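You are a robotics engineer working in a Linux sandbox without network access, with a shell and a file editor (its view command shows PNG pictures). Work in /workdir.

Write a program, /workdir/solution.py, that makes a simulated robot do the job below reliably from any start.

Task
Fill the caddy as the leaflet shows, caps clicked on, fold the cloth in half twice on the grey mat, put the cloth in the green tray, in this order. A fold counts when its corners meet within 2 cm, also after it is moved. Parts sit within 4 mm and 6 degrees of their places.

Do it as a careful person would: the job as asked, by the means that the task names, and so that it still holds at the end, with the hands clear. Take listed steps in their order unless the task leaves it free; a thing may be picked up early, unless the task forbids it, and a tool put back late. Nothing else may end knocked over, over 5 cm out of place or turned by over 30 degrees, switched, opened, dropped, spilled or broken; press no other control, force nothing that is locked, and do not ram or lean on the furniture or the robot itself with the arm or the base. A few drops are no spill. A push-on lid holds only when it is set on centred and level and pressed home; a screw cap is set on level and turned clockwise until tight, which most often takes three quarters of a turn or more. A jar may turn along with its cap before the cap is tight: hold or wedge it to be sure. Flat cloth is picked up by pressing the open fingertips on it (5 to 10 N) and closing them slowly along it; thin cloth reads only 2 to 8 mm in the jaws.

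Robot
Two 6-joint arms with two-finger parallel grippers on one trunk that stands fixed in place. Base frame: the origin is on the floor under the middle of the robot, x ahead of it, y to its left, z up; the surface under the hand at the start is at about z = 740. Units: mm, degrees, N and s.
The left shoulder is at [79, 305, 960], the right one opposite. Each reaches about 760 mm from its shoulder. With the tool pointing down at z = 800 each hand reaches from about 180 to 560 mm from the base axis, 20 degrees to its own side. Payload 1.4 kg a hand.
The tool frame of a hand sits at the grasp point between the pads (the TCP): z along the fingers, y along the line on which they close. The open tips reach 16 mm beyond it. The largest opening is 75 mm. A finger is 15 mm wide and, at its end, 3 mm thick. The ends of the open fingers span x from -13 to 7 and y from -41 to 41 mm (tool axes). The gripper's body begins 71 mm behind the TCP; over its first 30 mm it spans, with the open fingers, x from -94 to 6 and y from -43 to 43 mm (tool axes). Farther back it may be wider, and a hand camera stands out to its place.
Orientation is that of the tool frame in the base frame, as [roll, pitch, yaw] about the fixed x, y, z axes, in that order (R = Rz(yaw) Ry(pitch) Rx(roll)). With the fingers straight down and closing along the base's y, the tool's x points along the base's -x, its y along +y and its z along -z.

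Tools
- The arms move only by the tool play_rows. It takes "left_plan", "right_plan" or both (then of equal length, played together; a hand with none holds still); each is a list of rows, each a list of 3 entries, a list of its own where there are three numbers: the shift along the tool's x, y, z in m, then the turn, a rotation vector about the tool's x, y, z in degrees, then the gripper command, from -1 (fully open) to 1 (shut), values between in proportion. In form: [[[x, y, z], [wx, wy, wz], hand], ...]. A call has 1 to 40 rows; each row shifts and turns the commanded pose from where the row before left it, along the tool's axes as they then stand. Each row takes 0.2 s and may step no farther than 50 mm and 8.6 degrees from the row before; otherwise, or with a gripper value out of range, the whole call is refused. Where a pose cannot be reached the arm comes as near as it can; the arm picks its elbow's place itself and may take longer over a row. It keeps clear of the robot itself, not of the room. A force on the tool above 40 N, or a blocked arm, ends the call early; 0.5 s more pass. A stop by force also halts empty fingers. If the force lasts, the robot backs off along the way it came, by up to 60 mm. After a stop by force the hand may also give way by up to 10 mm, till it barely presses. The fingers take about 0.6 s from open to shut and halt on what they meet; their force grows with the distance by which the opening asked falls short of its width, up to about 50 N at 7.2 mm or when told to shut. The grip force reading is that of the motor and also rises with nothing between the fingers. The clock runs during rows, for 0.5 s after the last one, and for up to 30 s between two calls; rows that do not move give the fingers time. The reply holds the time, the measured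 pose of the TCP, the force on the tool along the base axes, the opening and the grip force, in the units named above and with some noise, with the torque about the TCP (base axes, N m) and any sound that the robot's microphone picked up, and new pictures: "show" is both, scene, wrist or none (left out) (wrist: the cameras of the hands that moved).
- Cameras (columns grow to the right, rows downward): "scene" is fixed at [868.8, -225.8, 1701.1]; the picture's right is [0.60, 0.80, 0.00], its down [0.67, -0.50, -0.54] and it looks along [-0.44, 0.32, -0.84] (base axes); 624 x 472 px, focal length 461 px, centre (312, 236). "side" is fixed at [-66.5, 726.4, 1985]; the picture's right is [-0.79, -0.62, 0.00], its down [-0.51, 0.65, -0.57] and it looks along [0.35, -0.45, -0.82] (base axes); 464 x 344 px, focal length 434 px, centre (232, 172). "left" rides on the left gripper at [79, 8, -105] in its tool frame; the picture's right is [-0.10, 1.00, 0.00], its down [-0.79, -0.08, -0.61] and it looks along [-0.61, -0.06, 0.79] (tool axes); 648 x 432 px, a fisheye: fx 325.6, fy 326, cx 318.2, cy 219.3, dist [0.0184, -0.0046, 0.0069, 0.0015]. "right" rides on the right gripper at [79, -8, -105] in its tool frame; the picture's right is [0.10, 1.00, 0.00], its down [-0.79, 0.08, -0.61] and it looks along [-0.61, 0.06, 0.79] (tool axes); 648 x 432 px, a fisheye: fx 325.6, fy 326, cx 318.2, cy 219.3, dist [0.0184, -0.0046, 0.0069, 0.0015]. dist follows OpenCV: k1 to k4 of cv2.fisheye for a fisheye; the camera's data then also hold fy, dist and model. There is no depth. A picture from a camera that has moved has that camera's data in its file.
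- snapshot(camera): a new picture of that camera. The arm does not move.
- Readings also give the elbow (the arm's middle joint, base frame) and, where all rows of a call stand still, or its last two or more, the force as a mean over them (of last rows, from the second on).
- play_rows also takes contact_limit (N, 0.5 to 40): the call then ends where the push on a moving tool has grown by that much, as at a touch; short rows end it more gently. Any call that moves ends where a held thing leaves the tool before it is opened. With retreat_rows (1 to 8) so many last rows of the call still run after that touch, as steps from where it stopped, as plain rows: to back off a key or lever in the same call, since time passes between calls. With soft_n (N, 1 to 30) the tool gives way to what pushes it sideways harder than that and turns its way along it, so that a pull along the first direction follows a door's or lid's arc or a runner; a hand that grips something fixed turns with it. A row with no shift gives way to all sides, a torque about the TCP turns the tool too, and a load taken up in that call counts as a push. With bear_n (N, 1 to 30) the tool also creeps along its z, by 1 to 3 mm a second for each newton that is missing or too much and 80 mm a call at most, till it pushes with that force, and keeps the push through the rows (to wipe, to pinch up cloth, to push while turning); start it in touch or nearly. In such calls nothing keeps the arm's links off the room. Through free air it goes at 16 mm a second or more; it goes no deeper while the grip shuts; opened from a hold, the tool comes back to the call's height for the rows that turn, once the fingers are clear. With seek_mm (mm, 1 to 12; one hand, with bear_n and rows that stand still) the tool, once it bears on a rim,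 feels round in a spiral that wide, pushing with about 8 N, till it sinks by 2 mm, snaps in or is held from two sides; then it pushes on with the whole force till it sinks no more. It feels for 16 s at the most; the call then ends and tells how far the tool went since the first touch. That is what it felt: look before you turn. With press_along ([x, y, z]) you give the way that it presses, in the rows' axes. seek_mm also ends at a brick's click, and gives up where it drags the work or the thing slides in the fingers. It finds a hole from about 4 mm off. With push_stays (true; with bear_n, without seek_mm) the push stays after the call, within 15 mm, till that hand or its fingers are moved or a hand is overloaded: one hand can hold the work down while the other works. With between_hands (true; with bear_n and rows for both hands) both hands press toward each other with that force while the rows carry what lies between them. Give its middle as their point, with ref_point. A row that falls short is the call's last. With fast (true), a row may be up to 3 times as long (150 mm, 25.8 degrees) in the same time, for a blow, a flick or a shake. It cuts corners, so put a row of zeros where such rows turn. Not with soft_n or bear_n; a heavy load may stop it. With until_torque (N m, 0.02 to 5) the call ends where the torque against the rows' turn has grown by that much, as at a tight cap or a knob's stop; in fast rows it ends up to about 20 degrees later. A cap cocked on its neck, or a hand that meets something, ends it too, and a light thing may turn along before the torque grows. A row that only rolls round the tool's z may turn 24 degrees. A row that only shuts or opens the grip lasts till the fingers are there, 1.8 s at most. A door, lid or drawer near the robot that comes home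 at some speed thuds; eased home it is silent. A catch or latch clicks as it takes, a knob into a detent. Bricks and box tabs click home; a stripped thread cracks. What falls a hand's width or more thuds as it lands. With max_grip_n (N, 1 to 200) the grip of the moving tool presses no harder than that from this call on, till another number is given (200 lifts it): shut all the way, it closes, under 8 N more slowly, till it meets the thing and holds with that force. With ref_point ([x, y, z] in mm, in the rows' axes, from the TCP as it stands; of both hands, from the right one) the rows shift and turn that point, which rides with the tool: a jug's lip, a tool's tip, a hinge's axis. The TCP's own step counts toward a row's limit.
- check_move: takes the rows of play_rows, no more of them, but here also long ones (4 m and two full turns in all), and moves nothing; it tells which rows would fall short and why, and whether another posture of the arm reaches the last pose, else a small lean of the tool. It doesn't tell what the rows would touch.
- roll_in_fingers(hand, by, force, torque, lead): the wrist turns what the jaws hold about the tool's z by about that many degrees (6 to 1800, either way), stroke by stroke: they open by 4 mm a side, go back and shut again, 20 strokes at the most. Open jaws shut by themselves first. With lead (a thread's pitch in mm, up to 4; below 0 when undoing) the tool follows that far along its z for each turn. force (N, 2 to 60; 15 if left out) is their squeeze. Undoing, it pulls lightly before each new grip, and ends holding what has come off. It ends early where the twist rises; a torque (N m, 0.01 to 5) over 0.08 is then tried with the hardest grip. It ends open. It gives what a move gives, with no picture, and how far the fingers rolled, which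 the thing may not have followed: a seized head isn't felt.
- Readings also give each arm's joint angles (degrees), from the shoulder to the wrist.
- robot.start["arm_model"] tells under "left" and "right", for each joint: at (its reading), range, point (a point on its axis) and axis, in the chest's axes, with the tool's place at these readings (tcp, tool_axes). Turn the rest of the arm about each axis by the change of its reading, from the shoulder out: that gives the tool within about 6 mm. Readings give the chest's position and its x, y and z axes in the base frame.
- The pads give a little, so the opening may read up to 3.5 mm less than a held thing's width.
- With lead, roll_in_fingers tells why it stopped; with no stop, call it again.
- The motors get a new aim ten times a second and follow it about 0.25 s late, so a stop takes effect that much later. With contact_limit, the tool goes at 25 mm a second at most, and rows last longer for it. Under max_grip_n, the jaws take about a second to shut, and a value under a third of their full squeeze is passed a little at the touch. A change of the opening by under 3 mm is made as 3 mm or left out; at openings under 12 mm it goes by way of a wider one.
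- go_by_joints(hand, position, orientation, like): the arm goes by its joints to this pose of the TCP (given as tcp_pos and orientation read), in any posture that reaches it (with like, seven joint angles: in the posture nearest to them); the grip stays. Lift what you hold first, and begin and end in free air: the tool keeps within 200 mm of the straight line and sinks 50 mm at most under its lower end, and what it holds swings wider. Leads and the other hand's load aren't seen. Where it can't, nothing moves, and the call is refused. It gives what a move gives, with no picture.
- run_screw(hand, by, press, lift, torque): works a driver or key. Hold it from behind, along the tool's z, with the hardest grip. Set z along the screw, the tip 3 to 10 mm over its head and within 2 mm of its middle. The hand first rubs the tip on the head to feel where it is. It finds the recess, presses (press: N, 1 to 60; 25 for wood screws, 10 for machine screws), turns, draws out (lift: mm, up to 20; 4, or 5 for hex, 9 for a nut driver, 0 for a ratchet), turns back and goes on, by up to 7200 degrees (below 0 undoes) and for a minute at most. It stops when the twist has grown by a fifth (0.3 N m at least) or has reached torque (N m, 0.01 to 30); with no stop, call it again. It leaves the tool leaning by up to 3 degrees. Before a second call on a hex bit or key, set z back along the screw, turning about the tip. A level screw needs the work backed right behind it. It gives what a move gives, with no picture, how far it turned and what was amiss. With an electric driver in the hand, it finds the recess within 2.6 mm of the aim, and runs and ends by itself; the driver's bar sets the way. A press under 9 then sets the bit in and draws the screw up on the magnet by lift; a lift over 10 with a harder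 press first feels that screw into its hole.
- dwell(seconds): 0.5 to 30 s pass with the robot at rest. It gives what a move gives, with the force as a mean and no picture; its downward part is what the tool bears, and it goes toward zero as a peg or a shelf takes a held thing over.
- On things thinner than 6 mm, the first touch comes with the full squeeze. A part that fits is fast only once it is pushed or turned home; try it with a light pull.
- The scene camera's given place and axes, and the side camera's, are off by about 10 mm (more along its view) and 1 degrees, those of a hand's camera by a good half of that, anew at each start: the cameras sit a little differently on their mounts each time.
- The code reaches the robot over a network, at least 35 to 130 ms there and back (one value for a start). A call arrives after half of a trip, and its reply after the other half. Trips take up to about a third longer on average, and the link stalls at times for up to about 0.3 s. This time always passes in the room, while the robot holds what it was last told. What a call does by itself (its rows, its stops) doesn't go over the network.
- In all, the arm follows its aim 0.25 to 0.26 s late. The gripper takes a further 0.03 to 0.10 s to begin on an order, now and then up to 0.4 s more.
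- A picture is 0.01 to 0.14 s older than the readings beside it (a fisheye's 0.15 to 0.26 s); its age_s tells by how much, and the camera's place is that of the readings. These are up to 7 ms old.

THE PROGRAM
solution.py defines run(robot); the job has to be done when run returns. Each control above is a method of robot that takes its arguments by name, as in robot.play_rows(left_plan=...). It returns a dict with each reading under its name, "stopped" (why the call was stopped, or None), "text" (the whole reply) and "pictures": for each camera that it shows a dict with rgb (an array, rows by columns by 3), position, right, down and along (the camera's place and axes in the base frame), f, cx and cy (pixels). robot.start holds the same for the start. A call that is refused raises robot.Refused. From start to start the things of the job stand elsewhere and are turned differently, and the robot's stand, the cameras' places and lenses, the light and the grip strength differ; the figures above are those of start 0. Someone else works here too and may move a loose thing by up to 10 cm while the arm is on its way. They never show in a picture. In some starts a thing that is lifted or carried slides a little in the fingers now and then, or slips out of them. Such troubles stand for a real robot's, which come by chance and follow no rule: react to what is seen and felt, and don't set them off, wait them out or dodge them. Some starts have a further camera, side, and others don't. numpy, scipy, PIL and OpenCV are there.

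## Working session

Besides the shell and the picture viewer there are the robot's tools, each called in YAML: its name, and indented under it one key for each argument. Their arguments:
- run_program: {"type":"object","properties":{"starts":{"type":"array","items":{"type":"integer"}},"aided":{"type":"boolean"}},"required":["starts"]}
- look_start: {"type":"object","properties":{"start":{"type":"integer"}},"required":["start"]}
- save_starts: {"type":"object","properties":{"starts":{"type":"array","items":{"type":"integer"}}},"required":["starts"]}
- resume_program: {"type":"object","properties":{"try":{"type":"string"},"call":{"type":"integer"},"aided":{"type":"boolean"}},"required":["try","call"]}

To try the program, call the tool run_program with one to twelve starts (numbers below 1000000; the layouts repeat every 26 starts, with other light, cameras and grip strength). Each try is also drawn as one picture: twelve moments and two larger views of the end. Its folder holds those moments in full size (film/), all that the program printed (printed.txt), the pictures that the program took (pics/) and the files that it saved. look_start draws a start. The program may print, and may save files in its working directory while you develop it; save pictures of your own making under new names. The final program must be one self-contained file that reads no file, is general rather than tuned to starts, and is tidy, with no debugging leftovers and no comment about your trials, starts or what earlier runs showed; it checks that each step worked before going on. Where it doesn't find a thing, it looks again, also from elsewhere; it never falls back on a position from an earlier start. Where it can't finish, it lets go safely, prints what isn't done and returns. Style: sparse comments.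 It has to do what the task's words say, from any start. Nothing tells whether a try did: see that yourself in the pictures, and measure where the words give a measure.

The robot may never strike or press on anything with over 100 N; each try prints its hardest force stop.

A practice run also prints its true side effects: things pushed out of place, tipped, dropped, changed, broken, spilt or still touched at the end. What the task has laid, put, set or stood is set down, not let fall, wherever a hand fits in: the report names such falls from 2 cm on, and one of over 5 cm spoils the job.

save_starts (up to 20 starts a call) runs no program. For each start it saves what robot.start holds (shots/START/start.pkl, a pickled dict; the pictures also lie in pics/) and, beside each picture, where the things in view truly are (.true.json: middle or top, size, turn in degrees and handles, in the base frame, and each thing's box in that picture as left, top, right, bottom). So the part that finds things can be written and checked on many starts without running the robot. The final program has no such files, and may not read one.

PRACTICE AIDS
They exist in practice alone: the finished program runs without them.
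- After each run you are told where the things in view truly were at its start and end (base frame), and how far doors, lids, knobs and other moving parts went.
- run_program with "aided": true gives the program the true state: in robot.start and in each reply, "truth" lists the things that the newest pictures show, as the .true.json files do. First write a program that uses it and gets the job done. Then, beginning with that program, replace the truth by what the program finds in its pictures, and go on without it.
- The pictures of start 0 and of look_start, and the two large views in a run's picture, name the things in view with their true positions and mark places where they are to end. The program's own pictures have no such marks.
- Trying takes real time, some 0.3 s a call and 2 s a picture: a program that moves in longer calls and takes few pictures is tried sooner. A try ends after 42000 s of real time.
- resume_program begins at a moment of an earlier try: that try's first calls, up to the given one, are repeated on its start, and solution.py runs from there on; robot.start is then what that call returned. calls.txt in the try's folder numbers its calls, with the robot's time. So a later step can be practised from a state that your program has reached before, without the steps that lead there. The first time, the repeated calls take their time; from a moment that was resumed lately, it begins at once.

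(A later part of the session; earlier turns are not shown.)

```bash
cd /workdir && cat > tmp/e.py <<'E'
from ed import *
f='src/m_cloth.py'
sub(f,"""        curled = lag @ out < -K('lag', 13)
        if curled or height > K('stand', 18):
            aside = (lag - lag @ out * out) / 3
            self.pat(self.right, corner + aside - K('patat', 4) * out + 3 * UP, out, K('patf', 2.5), skim=K('skim', 30) * curled)
""","""        if height > K('stand', 18):
            self.pat(self.right, corner - K('patat', 2) * out + 3 * UP, out, K('patf', 2.5))
""")
f='src/l_pinch.py'
block(f,"    def pat(self","        self.touch(arm, tool, -force * UP)\n        for goal",'''    def pat(self, arm, spot, out, force=3.5, shift=0 * UP):
        """Presses the shut fingers on the cloth, and slides its top layer along."""
        tool = self.posture(arm, spot, np.cross(UP, out), -1, [0], 8, 0, [40 * UP, shift], (0, -8, 8, -16, 16))
        self.hover(arm, tool, 0)
''')
E
PYTHONPATH=. python3 tmp/e.py; grep -n "def pat" -A10 src/l_pinch.py; cat src/j_hands.py
```

```text
186:    def pat(self, arm, spot, out, force=3.5, shift=0 * UP):
187-        """Presses the shut fingers on the cloth, and slides its top layer along."""
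188-        tool = self.posture(arm, spot, np.cross(UP, out), -1, [0], 8, 0, [40 * UP, shift], (0, -8, 8, -16, 16))
189-        self.hover(arm, tool, 0)
190-        self.touch(arm, tool, -force * UP)
191-        for goal in np.linspace(self.tip(arm), self.tip(arm) + shift, int(norm(shift) / 20) + 2)[1:]:
192-            self.drag(arm, goal)
193-        self.relax(arm)
194-        self.rise(arm)
195-
196-    def scoop(self, arm, tool, way, layers):
SIGHT = unit([-.3, 0, .95])
SQUEEZE = {MARKER: 30, CAP: 30, BOTTLE: 20, ERASER: 25, CADDY: 40}
TIPPED, SHY = 12., 3.3
END_FOR_END = Pose(CAP_LENGTH * UP, rot(1, 180))
ON_TABLE, IN_CADDY, UNMOVED = [6, 6, 1, .4, .4, 6], [1.5, 1.5, 1.5, 1.5, 1.5, 1], [.4, .4, .3, .2, .2, .3]
GRIPPED, SLID, TURNED, ASKEW = [1.5, .7, .6, .5, .8, .5], [5, .7, 5, 2, .3, 2], [4, .7, 2, 1, 5, 1], [5, 1, 5, 5, 5, 3]


class Hands(Planner):
    """Finds, takes and puts down rigid things."""

    def gaze(self, spot, distance=220., skip=(), along_=None, arms=None, near=None, unlike=()):
        """A picture of a spot: from above, or at a slant along a given direction; and not like earlier views."""
        draw = lambda low, high: self.chance.uniform(low, high, 4000)
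        for farthest, arm in product((1.7, 2.4), arms or self.arms):
            R = aim(draw(-130, 130), draw(-40, 65), draw(-40, 40))
            rays, far = R @ SIGHT, draw(farthest / 2, farthest)
            eyes = spot - (distance * far)[:, None] * rays
            q = arm.joints(Pose(eyes - R @ arm.mount.p, R))
            angle = 5 * (1 + rays[:, 2]) if along_ is None else 8 * np.abs(np.abs(rays @ along_) - .75)
            cost = (norm((q - arm.q) * EFFORT) / 70 if near is None else norm((q - near) * EFFORT) / 15) + 2 * far + angle
            cost += sum(8 * np.maximum(1 - norm(rays - unit(spot - view.pose.p)) / .7, 0) for view in unlike)
            good = np.nonzero((arm.slack(q) > 5) & (rays[:, 2] < -.45) & (q[:, 1] > -30))[0]
            good = good[np.argsort(cost[good])][:250]
            if len(good):
                if not self.other(arm).held:
                    self.park(self.other(arm))
                balls = arm.balls(q[good], OPEN, arm.load())
                good = good[(gap(self.obstacles(arm), balls) > 22) & (gap(self.other(arm).solids(), balls, 50) > 40)]
                sights = spot - rays[good, None] * np.arange(25., 300, 5)[:, None]
                cost[good] += np.interp(gap(self.scenery(skip), np.dstack([sights, np.zeros(sights.shape[:2])])), [2, 8, 14, 16], [16, 4, 4, 0])
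            if len(good):
                self.travel(arm, q[good[cost[good].argmin()]])
                if not arm.held:
                    arm.grip = -1.
                return self.look(arm)
        raise Stuck('no camera can be brought to look there')

    def blockers(self, thing, view):
        held = view.arm.held
        return self.scenery([thing]) + ([solid.at(view.tool * view.arm.hold) for solid in held.shape.solids] if held else [])

    def alike(self, thing):
        return [solid for other in self.markers + self.caps if other is not thing and other.colour == thing.colour for solid in other.solids()]

    def refit(self, thing, view, reaches=(14, 8, 4, 2), least=.5, hidden_counts=False):
        """Corrects the pose of a thing from a picture; tells whether it was seen there."""
        measure = lambda spread, reaches: fit(thing.shape, thing.pose, [view], spread, reaches, self.blockers(thing, view), about=thing.middle())
        pose, score = measure(IN_CADDY if thing.base else ON_TABLE, reaches)
        if thing is self.caddy and 0 <= score < .7:
            unmoved, doubt = measure(UNMOVED, (3, 2))
            log('   unmoved? %.2f / %.2f' % (doubt, score), pose.p - thing.pose.p)  # dev
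            if doubt > score - .15:
                pose, score = unmoved, max(score, doubt)
        self.note('refit', thing, pose, score)  # dev
        if thing.base and thing.shape is MARKER and norm((pose * Pose(MARKER.middle)).p[:2] - thing.middle()[:2]) > 4.3:
            return False
        if score > least:
            self.shift(thing, pose)
        return score > least or hidden_counts and score < 0

    def inspect(self, thing, unlike=()):
        return self.gaze(thing.middle(), 200., [thing], thing.pose.R[:, 2] if thing.shape is CAP else None, unlike=unlike)

    def find(self, thing):
        """Looks at a thing where it was last seen; failing that, ever wider around."""
        views, last = [], thing.pose and thing.middle()
        for _ in range(3 * bool(thing.pose)):
            views.append(self.inspect(thing, views))
            if self.refit(thing, views[-1], least=.6):
                return views[-1]
            self.locate(thing, views)
        sweeps = [(self.left, self.on_mat(0, 330), 8, 200), (self.left, self.on_mat(0, 100), 8, 200), (self.right, self.on_mat(0, -250), 8, 200)]
        for sweep in [(view.arm, last, 5, 90) for view in views[:1]] + sweeps[::-1 if thing is self.tray else 1]:
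            if self.locate(thing, self.tour(*sweep)) and self.refit(thing, view := self.inspect(thing)):
                return view
        raise Lost(f'the {thing.name} was not found')

    def facing(self, cap, view):
        """Above zero where the cap's pose starts at its open end, which looks dark."""
        eye = cap.pose.inv().carry(view.pose.p[None])[0]
        end = CAP_LENGTH * (eye[2] > CAP_LENGTH / 2)
        level = lambda points: sample(view.colour, view.pixels(cap.pose.carry(np.array(points, float)))).max(1) + .005
        centre = np.percentile(level(np.concatenate([circle(0, 0, end, radius, 8) for radius in (1.5, 3.5, 5.5)])), 15)
        ring, side = np.median(level(circle(0, 0, end, 8.8))), np.median(level([[*(10 * unit(eye[:2])), z] for z in range(8, 33, 6)]))
        log('   cap end %.2f ring %.2f side %.2f' % (centre, ring, side)); self.crop(view, cap.middle(), 'end')  # dev
        plain = np.clip(abs(unit(eye - end * UP)[2]) * 4 - 1, 0, 1)
        return plain * np.clip(np.log(centre / np.sqrt(ring * side) / .53), -.7, .7) * (1 if end else -1)

    def face_cap(self, cap, view):
        views, vote = [view], self.facing(cap, view)
        while abs(vote) < .3 and len(views) < 3:
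            views.append(self.inspect(cap, views))
            vote += self.facing(cap, views[-1]) if self.refit(cap, views[-1]) else 0
        if vote < 0:
            cap.pose = cap.pose * END_FOR_END

    def relax(self, arm):
        self.play({arm: np.linspace(arm.order, arm.q, 4)[1:]})
        arm.lead[:] = 0

    def take(self, thing, stance):
        arm, planned = stance.arm, thing.pose
        self.park(self.other(arm))
        self.grip(arm, stance.opening, 1)
        self.travel(arm, arm.joints(stance.tool.shifted(stance.way)))
        view = self.look(arm)
        self.crop(view, thing.middle(), 'pre')  # dev
        if not self.refit(thing, view, hidden_counts=True) or norm((thing.pose * planned.inv() * stance.tool).p - stance.tool.p) > 8:
            raise Stuck(f'the {thing.name} has moved')
        tool, way = thing.pose * planned.inv() * stance.tool, unit(stance.way)
        tool = Pose(tool.p, rot(2, bearing((tool.R @ stance.tool.R.T)[:, 0])) @ stance.tool.R)
        self.glide(arm, tool.shifted(22 * way))
        self.settle(arm, (tool * Pose(PAD)).p + 22 * way, PAD, 1.5)
        self.glide(arm, tool, 8)
        self.settle(arm, (tool * Pose(PAD)).p, PAD, 1., 2)
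        if norm((arm.tool() * Pose(PAD)).p - (tool * Pose(PAD)).p) > 6:
            self.relax(arm)
            self.withdraw(arm, stance.way)
            raise Stuck(f'the fingers met something beside the {thing.name}')
        self.grip(arm, 0, 1, max_grip_n=SQUEEZE[thing.shape])
        arm.held, arm.hold, arm.grasp, thing.base = thing, stance.hold, stance.hold, None
        log('   gripped', arm.opening, 'of', stance.width, 'miss', (tool.inv() * arm.tool()).p)  # dev
        if not -5 < arm.opening - stance.width < .4 * (stance.opening - stance.width):
            self.let_go(arm, stance.opening)
            self.withdraw(arm, stance.way)
            raise Stuck(f'the {thing.name} was missed')
        self.glide(arm, arm.tool().shifted(35 * UP), 10)

    def slides(self, arm, swings, lengths):
        """Poses into which the held thing may have turned and slid."""
        axis = arm.grasp.R[:, 0 if arm.held.shape is ERASER else 2]
        return [Pose(PAD, rot(1, swing)) * arm.grasp.shifted(length * axis - PAD) for swing in swings for length in lengths]

    def swing(self, arm):
        """By how much the held thing has turned between the fingers, as the other hand's camera sees it; None if it does not."""
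        thing, tool, other = arm.held, arm.tool(), self.other(arm)
        try:
            view = self.gaze((tool * arm.hold * Pose(thing.shape.middle)).p, along_=tool.R[:, 1], arms=[other])
        except Stuck:
            return None
        finally:
            self.park(other)
        measure = lambda start: fit(thing.shape, start, [view], [6, 3, 6, 2, 8, 2], (10, 6, 3, 2), arm.solids() + self.scenery(), tool, PAD)
        hold, score = max(map(measure, self.slides(arm, range(-36, 37, 12), (-10, 0, 10))), key=lambda found: found[1])
        log('   swing %.2f' % score, turn_of(hold.R @ arm.grasp.R.T), 'tilt %.0f true' % np.degrees(np.arccos((tool * hold).R[2, 2])), [t.get('tilt') for k, t in self.robot.truth.items() if 'bottle' in k]); self.crop(view, tool.p, 'swing')  # dev
        return turn_of(hold.R @ arm.grasp.R.T)[1] if score > .5 else None

    def check_hold(self, arm, view, doubtful=False):
        """Measures how the thing lies in the fingers, where it may have slid or turned."""
        thing = arm.held
        if arm.opening < 9:
            raise Slipped(thing.name)

        def measure(start, spread):
            spread, reaches = (ASKEW, (20, 12, 8, 5, 3, 2)) if thing.shape is ERASER else (spread, (8, 5, 3, 2))
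            hold, score = fit(thing.shape, start, [view], spread, reaches, frame=view.tool, about=PAD, alike=self.alike(thing))
            return hold, score, score - norm((hold * arm.grasp.inv() * Pose(PAD)).p - PAD) / 80 - norm(turn_of(hold.R @ arm.grasp.R.T)) / 100

        hold, score, _ = measure(arm.grasp, GRIPPED)
        if thing.shape is ERASER and score < .9:
            hold, score = max((hold, score), measure(arm.hold, GRIPPED)[:2], key=lambda found: found[1])
        swing = self.swing(arm) if thing.shape is BOTTLE and (doubtful or score < .65) else None
        turned = swing is not None and abs(swing) > 3
        if turned or 0 <= score < .65:
            swings, spread = ((0, -12, 12, -25, 25), TURNED) if swing is None else ([swing], SLID)
            slid, better, _ = max((measure(start, spread) for start in self.slides(arm, swings, (0, -7, 7, -14, 14))), key=lambda found: found[2])
            log('   slid? %.2f -> %.2f' % (score, better))  # dev
            if turned or better > max(score + .15, .6):
                arm.grasp, arm.hold, hold, score = slid, slid, slid, better
        log('   hold %.2f' % score, (hold * arm.grasp.inv() * Pose(PAD)).p - PAD, turn_of(hold.R @ arm.grasp.R.T), arm.opening)  # dev
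        if score > .4:
            arm.hold = hold

    def let_go(self, arm, opening):
        self.grip(arm, opening, 3)
        arm.held.pose, arm.held = arm.tool() * arm.hold, None

    def withdraw(self, arm, way):
        """Takes the empty hand away; near the limits of its joints it may turn a little."""
        goal = arm.tool().shifted(way)
        if arm.slack(arm.line(goal, 12)).min() >= -1:
            return self.glide(arm, goal, 12)
        for _ in range(5):
            self.nudge(arm, way / 5, PAD)

    def align(self, arm, base, target, within):
        """Brings the held thing to a pose that is given relative to a base, watching both; fails if the base has gone."""
        for _ in range(5):
            view = self.look(arm)
            self.crop(view, (base.pose * target).p, 'put')  # dev
            self.check_hold(arm, view)
            if view.sees((base.pose * target).carry(np.array([[0, 0, -12.]])))[0] and not self.refit(base, view, (8, 4, 2), .35, True):
                return False
            now, goal = arm.tool() * arm.hold, base.pose * target
            miss, skew = goal.p - now.p, norm(turn_of(now.R.T @ goal.R))
            log('   miss', miss, 'skew %.1f' % skew)  # dev
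            if skew > 7:
                return False
            if norm(miss[:2]) < 2 * within and abs(miss[2]) < 4 and skew < 2:
                self.settle(arm, goal.p, arm.hold.p, within)
                break
            if skew > 1.5 or norm(miss) > 15:
                self.glide(arm, goal.shifted(2 * UP) * arm.hold.inv(), 10)
            self.settle(arm, goal.p, arm.hold.p, within)
        return True

    def slant(self, arm, entry):
        """The side to which a round thing can best be tipped over its hole, so that one edge of it dips in."""
        sides = rot(2, np.arange(0, 360, 30))[..., 0]
        tools = Pose(entry.p, turn(TIPPED * np.cross(UP, sides)) @ entry.R) * arm.hold.inv()
        q = np.array([arm.joints(tools.shifted(shift)) for shift in (14 * UP - 4 * sides, 3 * sides - 10 * UP)])
        room = gap(self.surroundings(arm, []), arm.balls(np.nan_to_num(q), arm.opening), 12.).min(0)
        return sides[np.argmax(np.minimum(room, 2 * arm.slack(q).min(0)) - 12 * tools.R[:, 2, 2] + self.chance.uniform(0, 1, len(sides)))]

    def entry(self, arm, seat, goal):
        """The pose from which the held thing is felt into its seat, and the side on which it then touches the wall."""
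        shape, side, R = arm.held.shape, 0 * UP, goal.R
        if shape in (MARKER, BOTTLE):
            side = self.slant(arm, goal.shifted(seat.depth * UP))
            R = turn(TIPPED * np.cross(UP, side)) @ R
        if shape is ERASER:
            side = -seat.frame().R[:, 1]
        pose = Pose(goal.p - SHY * side, R)
        return pose.shifted((seat.mouth() + 4.5 - shape.bottom(pose)) * UP), side

    def leaving(self, arm, seat):
        options = self.leaves(arm, arm.held, seat, Holds(stack([arm.hold]), [arm.opening + 1], [0]))
        log('   put cost %.0f' % options.cost.min(), self.desc(options.stance(0, options.cost.argmin())))  # dev
        return options.stance(0, options.cost.argmin()) if np.isfinite(options.cost.min()) else None

    def lower(self, arm, goal, height, leeway=10., shift=0.):
        """Brings the held thing upright to a height over its goal; sideways it stays where it is, within a leeway."""
        off = ((arm.tool() * arm.hold).p + shift - goal.p) * [1, 1, 0]
        self.glide(arm, goal.shifted(off * leeway / max(norm(off), leeway, .01) + height * UP) * arm.hold.inv(), 5, False)
        log('   lowered', (arm.tool() * arm.hold).p - goal.p)  # dev

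    def set_down(self, arm, seat):
        """Puts the held thing on the table."""
        thing = arm.held
        self.check_hold(arm, self.look(arm), True)
        raised = (Seat(None, list(seat.poses().shifted(height * UP)), 0, seat.costs) for height in (0, 4, 9, 15))
        stance = next(filter(None, (self.leaving(arm, seat) for seat in raised)), None)
        if not stance:
            raise Stuck(f'the {thing.name} cannot be put down as it is held')
        goal = stance.tool * arm.hold
        self.travel(arm, arm.joints(stance.tool.shifted(28 * UP)))
        self.settle(arm, goal.p + 24 * UP, arm.hold.p, 2, 2)
        self.lower(arm, goal, -2)
        self.relax(arm)
        self.let_go(arm, stance.opening + 1)
        thing.pose = goal.shifted((TABLE - thing.shape.bottom(goal)) * UP)
        self.withdraw(arm, stance.way)

    def enter(self, arm, seat, side, goal):
        """Feels the held thing into its seat; tells whether it went in."""
        shifts = [-8 * UP, 7 * side - 3 * UP, -5 * UP] if side.any() else [-14 * UP]
        across = np.cross(UP, side) if side.any() else arm.tool().R[:, 1]
        for k, shift in enumerate(shifts + [6 * across - UP, -12 * across - UP, 6 * across - 2 * UP]):
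            self.push(arm, shift, arm.hold.p)
            stray = ((arm.tool() * arm.hold).p - goal.p + SHY * side) * [1, 1, 0]
            if k == 0 and side.any() and norm(stray) > 1.8:
                log('   stray', stray)  # dev
                self.push(arm, -stray - UP, arm.hold.p)
            now = arm.tool() * arm.hold
            log('   dip', now.p - goal.p, '%.1f' % (seat.mouth() - arm.held.shape.bottom(now)))  # dev
            if k >= len(shifts) - 1 and arm.held.shape.bottom(now) < seat.mouth() - 5.5:
                break
        else:
            return False
        tipped = arm.held.shape in (MARKER, BOTTLE)
        if tipped:
            self.lower(arm, goal, max(now.p[2] - 4 - goal.p[2], 0), 2.5, -1.5 * side)
        if arm.held.shape is ERASER and k >= len(shifts):
            self.lower(arm, goal, now.p[2] + 1 - goal.p[2], 10, 6 * side)
        for leeway in (2.5 if tipped else 10, 0):
            self.lower(arm, goal, -1, leeway)
            if arm.held.shape is ERASER:
                self.push(arm, 3 * side, arm.hold.p)
                log('   wall', (arm.tool() * arm.hold).p - goal.p)  # dev
            if (arm.tool() * arm.hold).p[2] < goal.p[2] + 8:
                return True
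        return False

    def insert(self, arm, seat):
        """Brings the held thing into a seat in the caddy and lets go of it there."""
        thing, base, sure, stance, misses = arm.held, seat.base, False, None, 0
        for _ in range(6):
            stance = self.leaving(arm, seat) or sure and stance
            if not stance or misses > 1 + (thing.shape is not CAP):
                break
            goal = stance.tool * stance.hold
            entry, side = self.entry(arm, seat, goal)
            place, entry = base.pose.inv() * goal, base.pose.inv() * entry
            hover = lambda: arm.joints((base.pose * entry).shifted(5 * UP) * arm.hold.inv())
            if not sure:
                view = self.gaze([*goal.p[:2], seat.mouth()], 170., [base], arms=[arm], near=hover())
                self.crop(view, base.middle(), 'base')  # dev
                self.check_hold(arm, view, K('doubt', False))
                if not self.refit(base, view):
                    self.find(self.caddy)
                    continue
            if arm.slack(hover()) < 0:
                continue
            self.travel(arm, hover())
            sure, snaps = self.align(arm, base, entry, .8), self.snaps
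            if sure and self.enter(arm, seat, side, base.pose * place):
                self.crop(self.look(arm), goal.p, 'seated')  # dev
                thing.clicked = thing.shape is CAP and self.press(arm, snaps)
                self.relax(arm)
                self.let_go(arm, stance.opening + 1)
                if base.base:
                    base.pose = self.seat(base).poses()[0]
                thing.pose, thing.base = base.pose * seat.places[0], base
                return self.withdraw(arm, stance.way)
            misses += sure
            self.relax(arm)
            self.lift(arm, seat.mouth() + 10)
            if sure and thing.shape is BOTTLE:
                self.check_hold(arm, self.look(arm), True)
        raise Stuck(f'the {thing.name} does not go in')

    def lift(self, arm, level):
        """Lifts the held thing straight up till it clears a level."""
        height = level - arm.held.shape.bottom(arm.tool() * arm.hold)
        if height > 1:
            self.nudge(arm, height * UP, arm.hold.p, int(height / 7) + 1)

    def put(self, arm, seat):
        (self.insert if seat.base else self.set_down)(arm, seat)

    def press(self, arm, snaps):
        """Presses the held cap home, ever harder; tells whether more than so many snaps have been heard."""
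        with suppress(Halted):
            self.grip(arm, 0, 1, max_grip_n=200)
            for force in range(6, 34, 3):
                self.play({arm: np.linspace(arm.order, self.bearing_on(arm, -force * UP, arm.hold.p), 4)[1:]})
                log('   press', force, (arm.tool() * arm.hold).p, arm.force, self.snaps - snaps)  # dev
                if self.snaps > snaps:
                    break
        return self.snaps > snaps

    def push(self, arm, shift, point, rows=3):
        """Adds a shift to what the strong joints are told, whatever holds the tool back."""
        change = np.r_[np.linalg.solve(arm.levers(point)[:, :3], shift), 0, 0, 0]
        lead = np.where(np.abs(change) > .025, np.sign(change), arm.lead)
        start, arm.lead = arm.order + STICTION * (lead - arm.lead), lead
        self.play({arm: start + np.outer(np.arange(1, rows + 1) / rows, change)})
```

```bash
cd /workdir && cat src/k_caddy.py; for r in 163 164 165 166 178; do echo $r $(grep -a -l "^eraser 2" runs/${r}_start*/out.txt | wc -l) $(grep -a -l "^eraser 1" runs/${r}_start*/out.txt | wc -l); done
```

```text
class Filler(Hands):
    """Fills the caddy: markers, then caps, then eraser and bottle."""

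    def sequence(self):
        far = lambda thing: -norm((self.caddy.pose * Pose(HOLES[thing.colour])).p - SHOULDER['left'])
        return sorted(self.markers, key=far) + sorted(self.caps, key=far) + [self.eraser, self.bottle]

    @contextmanager
    def foreseen(self, things):
        """The table as it will be when these things are in their seats; their present places count as taken."""
        poses, fixtures = [thing.pose for thing in things], self.fixtures
        self.fixtures = fixtures + [solid for thing in things for solid in thing.solids()]
        for thing in things:
            thing.pose = self.seat(thing).poses()[0]
        try:
            yield
        finally:
            self.fixtures = fixtures
            for thing, pose in zip(things, poses):
                thing.pose = pose

    def taking(self, thing):
        return min([(options.cost[:, 0] + options.holds.cost).min() for options in self.takes(thing)] + [HOPELESS])

    def seating(self, thing):
        with self.foreseen(self.markers + self.caps):
            holds = HOLDS[thing.shape]
            return min((self.leaves(self.left, thing, self.seat(thing), holds).cost.min(1) + holds.cost).min(), HOPELESS)

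    def better_stands(self, home):
        """Better places for the empty caddy, close to its own, if it bars a thing or a seat; otherwise None."""
        tests = [(self.taking, thing) for thing in self.sequence() if thing.pose] + [(self.seating, self.eraser)]
        tests = [(test, thing) for test, thing in tests if test(thing) > 38]
        if not tests:
            return None
        solids, stand = self.fixtures[1:] + self.scenery([self.caddy]), self.caddy.pose
        present, better = sum(test(thing) for test, thing in tests), []
        for shift, yaw in product([0 * UP] + [30 * heading(way) for way in range(0, 360, 60)], (0, -20, 20)):
            self.caddy.pose = home.shifted(shift) * flat(0, 0, 0, yaw)
            balls = carry_balls(self.caddy.pose, CADDY.balls)
            if gap(solids, balls) > 6 and (carry_balls(self.mat.inv(), balls)[:, 1] - balls[:, 3]).min() > MAT_HALF - 15:
                cost = norm(shift) / 8 + abs(yaw) / 5 + sum(test(thing) for test, thing in tests)
                better += [(self.caddy.pose, cost)] * bool(cost < present - 10)
        self.caddy.pose = stand
        log('stand', [thing.name for _, thing in tests], round(present), np.array([cost for _, cost in better]))  # dev
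        return Seat(None, [pose for pose, _ in better], 0, np.array([cost for _, cost in better])) if better else None

    def clearing_ahead(self, thing):
        """A place for a thing that the markers, once they stand, would bar; otherwise None."""
        now, sequence = self.taking(thing), self.sequence()
        with self.foreseen(sequence[:sequence.index(thing)]):
            return self.clearings(thing, self.seat(thing)) if self.taking(thing) > max(now + 4, 18) else None

    def spot(self, thing):
        view = self.find(thing)
        if thing.shape is CAP:
            self.face_cap(thing, view)

    def lose(self, arm):
        """Notes where a thing that has left the fingers is likely to be: in its seat, or on the table below."""
        thing, pose, arm.held = arm.held, arm.tool() * arm.hold, None
        thing.pose = Pose([*pose.p[:2], TABLE + 10], pose.R)
        seat = thing.shape in RESTS and self.seat(thing)
        if seat and norm((seat.poses().p[0] - pose.p)[:2]) < 15:
            thing.pose, thing.base = seat.poses()[0], seat.base

    def rescue(self):
        """After a step that failed: lifts the hands clear, and puts down what they still hold."""
        for arm in self.arms:
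            for attempt in range(3):
                with suppress(Stuck):
                    thing = arm.held
                    if thing:
                        self.grip(arm, 0, 2)
                    if thing and arm.opening < 9:
                        self.lose(arm)
                    if arm.tool().p[2] < TABLE + 190:
                        with suppress(Stuck):
                            self.glide(arm, arm.tool().shifted(40 * UP), 10)
                    if arm.held:
                        self.put(arm, self.clearings(thing, self.seat(thing) if thing.shape in RESTS else None))
                    break

    def bring(self, thing, where):
        """Moves a thing that is in the way to the place that a function names, if it names one."""
        for attempt in range(3):
            try:
                if not (thing.pose and where()):
                    return
                log('BRING', thing.name, self.robot.n)  # dev
                self.spot(thing)
                seat = where()
                stance = seat and self.choose(thing, self.takes(thing), seat)[1]
                if stance:
                    self.take(thing, stance)
                    self.put(stance.arm, seat)
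                    self.find(thing)
                return
            except Stuck as trouble:
                log('   STUCK', trouble, self.robot.n)  # dev
                self.rescue()

    def sits(self, thing, view):
        """Tells whether a picture shows a thing in its seat; notes its pose if it has stuck at a slant."""
        seats, leaning = self.seat(thing).poses()[::6], thing.shape is ERASER
        seats = seats * flat(0, 0, 0, 180 * (thing.pose.R[:, 0] @ seats.R[0, :, 0] < 0))
        tilt, spread = lambda pose: np.degrees(norm(pose.R[:2, 2])), [2, 2, 3, 7, 7, 3] if leaning else [3] * 6
        measure = lambda seat: fit(thing.shape, seat, [view], spread, (10, 6, 3, 2), self.blockers(thing, view), about=thing.middle())
        pose, score = max(map(measure, seats), key=lambda found: found[1] + .03 * (tilt(found[0]) > 12))
        miss = (pose * Pose(thing.shape.middle)).p - (seats[0] * Pose(thing.shape.middle)).p
        self.note('seated? %s tilt %.1f' % (miss, tilt(pose)), thing, pose, score)  # dev
        if leaning and score > .8:
            thing.pose = pose
        near = norm(miss[:2]) < 6.5 and -6 < miss[2] < 0 if thing.shape is CAP else norm(miss - 3 * leaning * UP) < 4.5
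        return score > (.8 if leaning else .45) and tilt(pose) < 4.5 + 3 * leaning and near

    def seated(self, thing):
        views = []
        for _ in range(3):
            views.append(self.gaze(thing.middle(), 190., [thing], UP, unlike=views))
            self.crop(views[-1], thing.middle(), 'check')  # dev
            if not self.refit(self.caddy, views[-1], least=.4, hidden_counts=True):
                self.find(self.caddy)
            elif self.sits(thing, views[-1]):
                return True
        return False

    def place(self, thing):
        for attempt in range(9):
            log(thing.name, attempt, self.robot.n)  # dev
            try:
                if thing.clicked or thing.base and self.seated(thing):
                    return
                if any(arm.held for arm in self.arms):
                    raise Stuck('a hand is not free')
                self.spot(thing)
                goal = self.seat(thing)
                stance, seat = self.plan(thing, goal)
                log('   take', self.desc(stance), 'cost %.0f' % self.plan_cost, seat is goal)  # dev
                self.take(thing, stance)
                self.put(stance.arm, seat)
            except Stuck as trouble:
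                log('   STUCK', trouble, self.robot.n)  # dev
                thing.failures += 1 + 2 * isinstance(trouble, Lost)
                self.rescue()
                if thing.failures > 5:
                    break
        raise Stuck(f'the {thing.name} is not in its place')

    def make_room(self):
        """Sees to it that all things stay within reach while the caddy fills; twice, as one may be moved meanwhile."""
        for thing in [thing for thing in self.sequence() if not thing.pose]:
            with suppress(Stuck):
                self.find(thing)
        self.find(self.caddy)
        for home in [self.caddy.pose] * 2:
            self.bring(self.caddy, lambda: self.better_stands(home))
            for thing in self.caps + [self.eraser, self.bottle]:
                self.bring(thing, lambda: self.clearing_ahead(thing))

    def fill(self):
        self.make_room()
        for thing in self.sequence() + [self.eraser]:
            self.place(thing)
            self.mark(thing.name)  # dev
163 0 0
164 4 10
165 8 12
166 6 10
178 6 10
```

```bash
cd /workdir && ./lg.sh 178_start1014 '^bottle 0' 120 | sed 's/refit caddy/rc/g; s/put cost/pc/g' | cut -c1-5200; echo; grep -a -B12 -A3 "press 33" runs/178_start1019/out.txt | tr -s ' ' | tr '\n' ';' | cut -c1-1100
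```

```text
bottle 0 534; refit bottle 0.96 moved [0.3 0.5 -0] err [0.1 0.4 1] tilt 0; take left tilt 63 q5 -54 q6 -52 cost 17 True; refit bottle 0.84 moved [-0.7 0.7 0.1] err [-0.7 1.2 1.2] tilt 0; gripped 21.4 of 22.0 miss [0.1 1 0.2]; pc 8 left tilt 65 q5 66 q6 107; swing 1.00 [-0.7 8.8 -1.1] tilt 20 true [24]; slid? -1.00 -> -1.00; hold -1.00 [0 0 -0] [0 0 0] 21.4; rc 0.88 moved [0.3 2.4 -0.4] err [-0.2 1.6 0.4] tilt 1; pc 10 left tilt 57 q5 57 q6 104; swing 0.95 [-0.1 -1.4 -0.1] tilt 28 true [30]; hold -1.00 [0 0 -0] [0 0 0] 21.4; rc 0.85 moved [0.7 -1.4 0.2] err [0.5 0.2 0.6] tilt 1; hold -1.00 [0 0 -0] [0 0 0] 21.4; rc -1.00 moved [0 0 0] err [0.5 0.2 0.6] tilt 1; miss [-2.3 0 -0.9] skew 0.8; swing 0.88 [-2.5 16.9 -3] tilt 27 true [8]; slid? -1.00 -> -1.00; hold -1.00 [0 0 0] [0 0 0] 21.4; unmoved? 0.15 / 0.42 [-0.5 -1.1 -0]; rc 0.42 moved [-0.5 -1.1 -0] err [-0.1 -0.9 0.6] tilt 1; miss [-8 -27.3 -10] skew 16.1; pc inf left tilt 41 q5 nan q6 nan; STUCK the bottle does not go in 567; swing 1.00 [1.4 -29.1 2] tilt 8 true [8]; slid? -1.00 -> -1.00; hold -1.00 [0 0 0] [0 0 0] 21.4; pc 21 left tilt 69 q5 -62 q6 -54; lowered [2.4 -0.3 3.5];bottle 1 581; refit bottle 0.91 moved [0 -0.4 -0] err [-5.7 6.3 -0] tilt 0; take left tilt 60 q5 -55 q6 -65 cost 21 True; refit bottle 0.97 moved [3.8 -4.4 -0.1] err [-1.9 1.9 -0.1] tilt 0; gripped 21.2 of 22.0 miss [1.2 -1.8 -1.4]; pc 9 left tilt 60 q5 60 q6 106; swing 1.00 [1.3 -3.9 2.5] tilt 30 true [27]; slid? -1.00 -> -1.00; hold -1.00 [-0 0 0] [0 0 0] 21.2; rc 0.91 moved [0.1 0.9 0.1] err [0 0 0.7] tilt 1; swing -1.00 [0 -36 0] tilt 26 true [15]; hold -1.00 [-0 0 0] [0 0 0] 21.2; rc -1.00 moved [0 0 0] err [0 0 0.7] tilt 1; miss [1.7 -0.1 -0.8] skew 1.1; swing -1.00 [0 -36 0] tilt 26 true [15]; hold -1.00 [-0 0 0] [0 0 0] 21.2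; rc -1.00 moved [0 0 0] err [0 0 0.7] tilt 1; miss [0.4 0.5 -1.2] skew 0.8; dip [-0.6 3.4 17.2] 2.3; dip [-0.1 -2.7 13.5] 6.2; dip [1.5 -3 13.2] 6.5; lowered [5.2 0.3 15.3]; lowered [7.8 2.6 14.7]; lowered [8.3 2.7 14.6]; hold -1.00 [-0 0 0] [0 0 0] 21.2; pc 8 left tilt 64 q5 64 q6 106; swing -1.00 [0 -36 0] tilt 48 true [9]; hold -1.00 [-0 0 0] [0 0 0] 21.2; rc -1.00 moved [0 0 0] err [0 0 0.7] tilt 1; miss [0.5 1.5 -2.7] skew 0.2; stray [3.1 1.1 0]; dip [0.7 -4 21.1] -1.1; dip [3.8 2.8 20.3] -0.4; dip [3.9 2.9 19.5] 0.4; dip [1.2 4.7 20.2] -0.6; dip [7.9 7.1 18.8] 0.8; dip [7.4 6 19.5] 0.1; swing -1.00 [0 -36 0] tilt 46 true [8]; hold -1.00 [-0 0 0] [0 0 0] 21.2; pc 8 left tilt 64 q5 64 q6 106; swing -1.00 [0 -36 0] tilt 48 true [9]; hold -1.00 [-0 0 0] [0 0 0] 21.2; rc -1.00 moved [0 0 0] err [0 0 0.7] tilt 1; miss [1.5 -0.1 -3.1] skew 0.3; stray [2.2 -0 0]; dip [2.4 -2.1 21.3] -1.5; dip [2.4 3.9 20.2] -0.4; dip [3.9 5.6 19.8] 0.0; dip [1.7 6.6 20] -0.4; dip [8 8.1 18.6] 0.9; dip [6.8 8.9 19.6] -0.2; hold -1.00 [-0 0 0] [0 0 0] 21.2; pc 8 left tilt 64 q5 64 q6 106; STUCK the bottle does not go in 668; hold -1.00 [-0 0 0] [0 0 0] 21.2; pc 20 left tilt 64 q5 -56 q6 -54; lowered [5.4 -0 2.2];bottle 2 678; refit bottle 0.94 moved [7.2 -5.6 0.1] err [-1.9 1.9 0.1] tilt 0; take left tilt 67 q5 -59 q6 -55 cost 17 True; refit bottle 0.93 moved [0.5 1.9 -0.1] err [-1.4 3.8 -0.1] tilt 0; gripped 21.2 of 22.0 miss [1.4 -1 -0.3]; pc 8 left tilt 66 q5 66 q6 107; swing 1.00 [0.3 3.2 0.6] tilt 77 true [77]; slid? -1.00 -> -1.00; hold -1.00 [-0 0 0] [0 0 0] 21.2; unmoved? 0.65 / 0.54 [-0.8 1.3 0.6]; rc 0.65 moved [-0 0.8 -0.1] err [0 0.8 0.6] tilt 1; pc 9 left tilt 62 q5 63 q6 106; hold -1.00 [-0 0 0] [0 0 0] 21.2; rc 0.84 moved [0.5 -0.2 0.5] err [0.6 0.6 1.1] tilt 1; swing -1.00 [0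 -36 0] tilt 49 true [14]; hold -1.00 [-0 0 0] [0 0 0] 21.2; rc -1.00 moved [0 0 0] err [0.6 0.6 1.1] tilt 1; miss [0.9 1.1 -2] skew 0.9; dip [-0.1 -2.7 18.2] 1.9; dip [-0.6 -1.1 15.4] 4.7; dip [-0.4 -0.5 10.4] 9.7; lowered [-0.4 -1.3 5.3]; lowered [0.2 -1.1 2.3];bottle 3 713; unmoved? 0.64 / 0.66 [-1.3 -1.5 0.1]; rc 0.66 moved [-0.8 -0.9 -0.2] err [-0.2 -0.3 0.9] tilt 1; seated? [-1.4 0.2 -0] tilt 0.8 bottle 0.89 moved [-1.3 0.2 -0] err [-1.2 -0.8 -1.3] tilt 1;checkpoint 715 bottle;eraser 0 715; rc 0.92 moved [-0.4 -0.4 0.2] err [-0.7 -0.8 1] tilt 1; seated? [0.2 0.5 0.9] tilt 2.4 eraser 1.00 moved [-0 0.2 0.4] err [0.6 1.3 -0.3] tilt 1;checkpoint 717 eraser;checkpoint 720 fill; site [-15 7] 0 left;
```

```bash
cd /workdir
python3 build.py final && wc solution.py && grep -c "# dev\|K(" solution.py; python3 -c "import ast;ast.parse(open('solution.py').read())"; cat > fin.py <<'E'
import sys,glob,re,numpy as np,itertools
# fin.py RUN : needs the pasted truth; reads runs/RUN_start*/printed.txt
for d in sorted(glob.glob(f'runs/{sys.argv[1]}_start*')): print(d[5:],open(d+'/printed.txt').read()[-200:].strip())
E
ls runs/134_start*/ | head -8
```

```text
  2543  16892 133516 solution.py
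0
runs/134_start30/:
calls.txt
film
film.png
pics
printed.txt
solution.py
```

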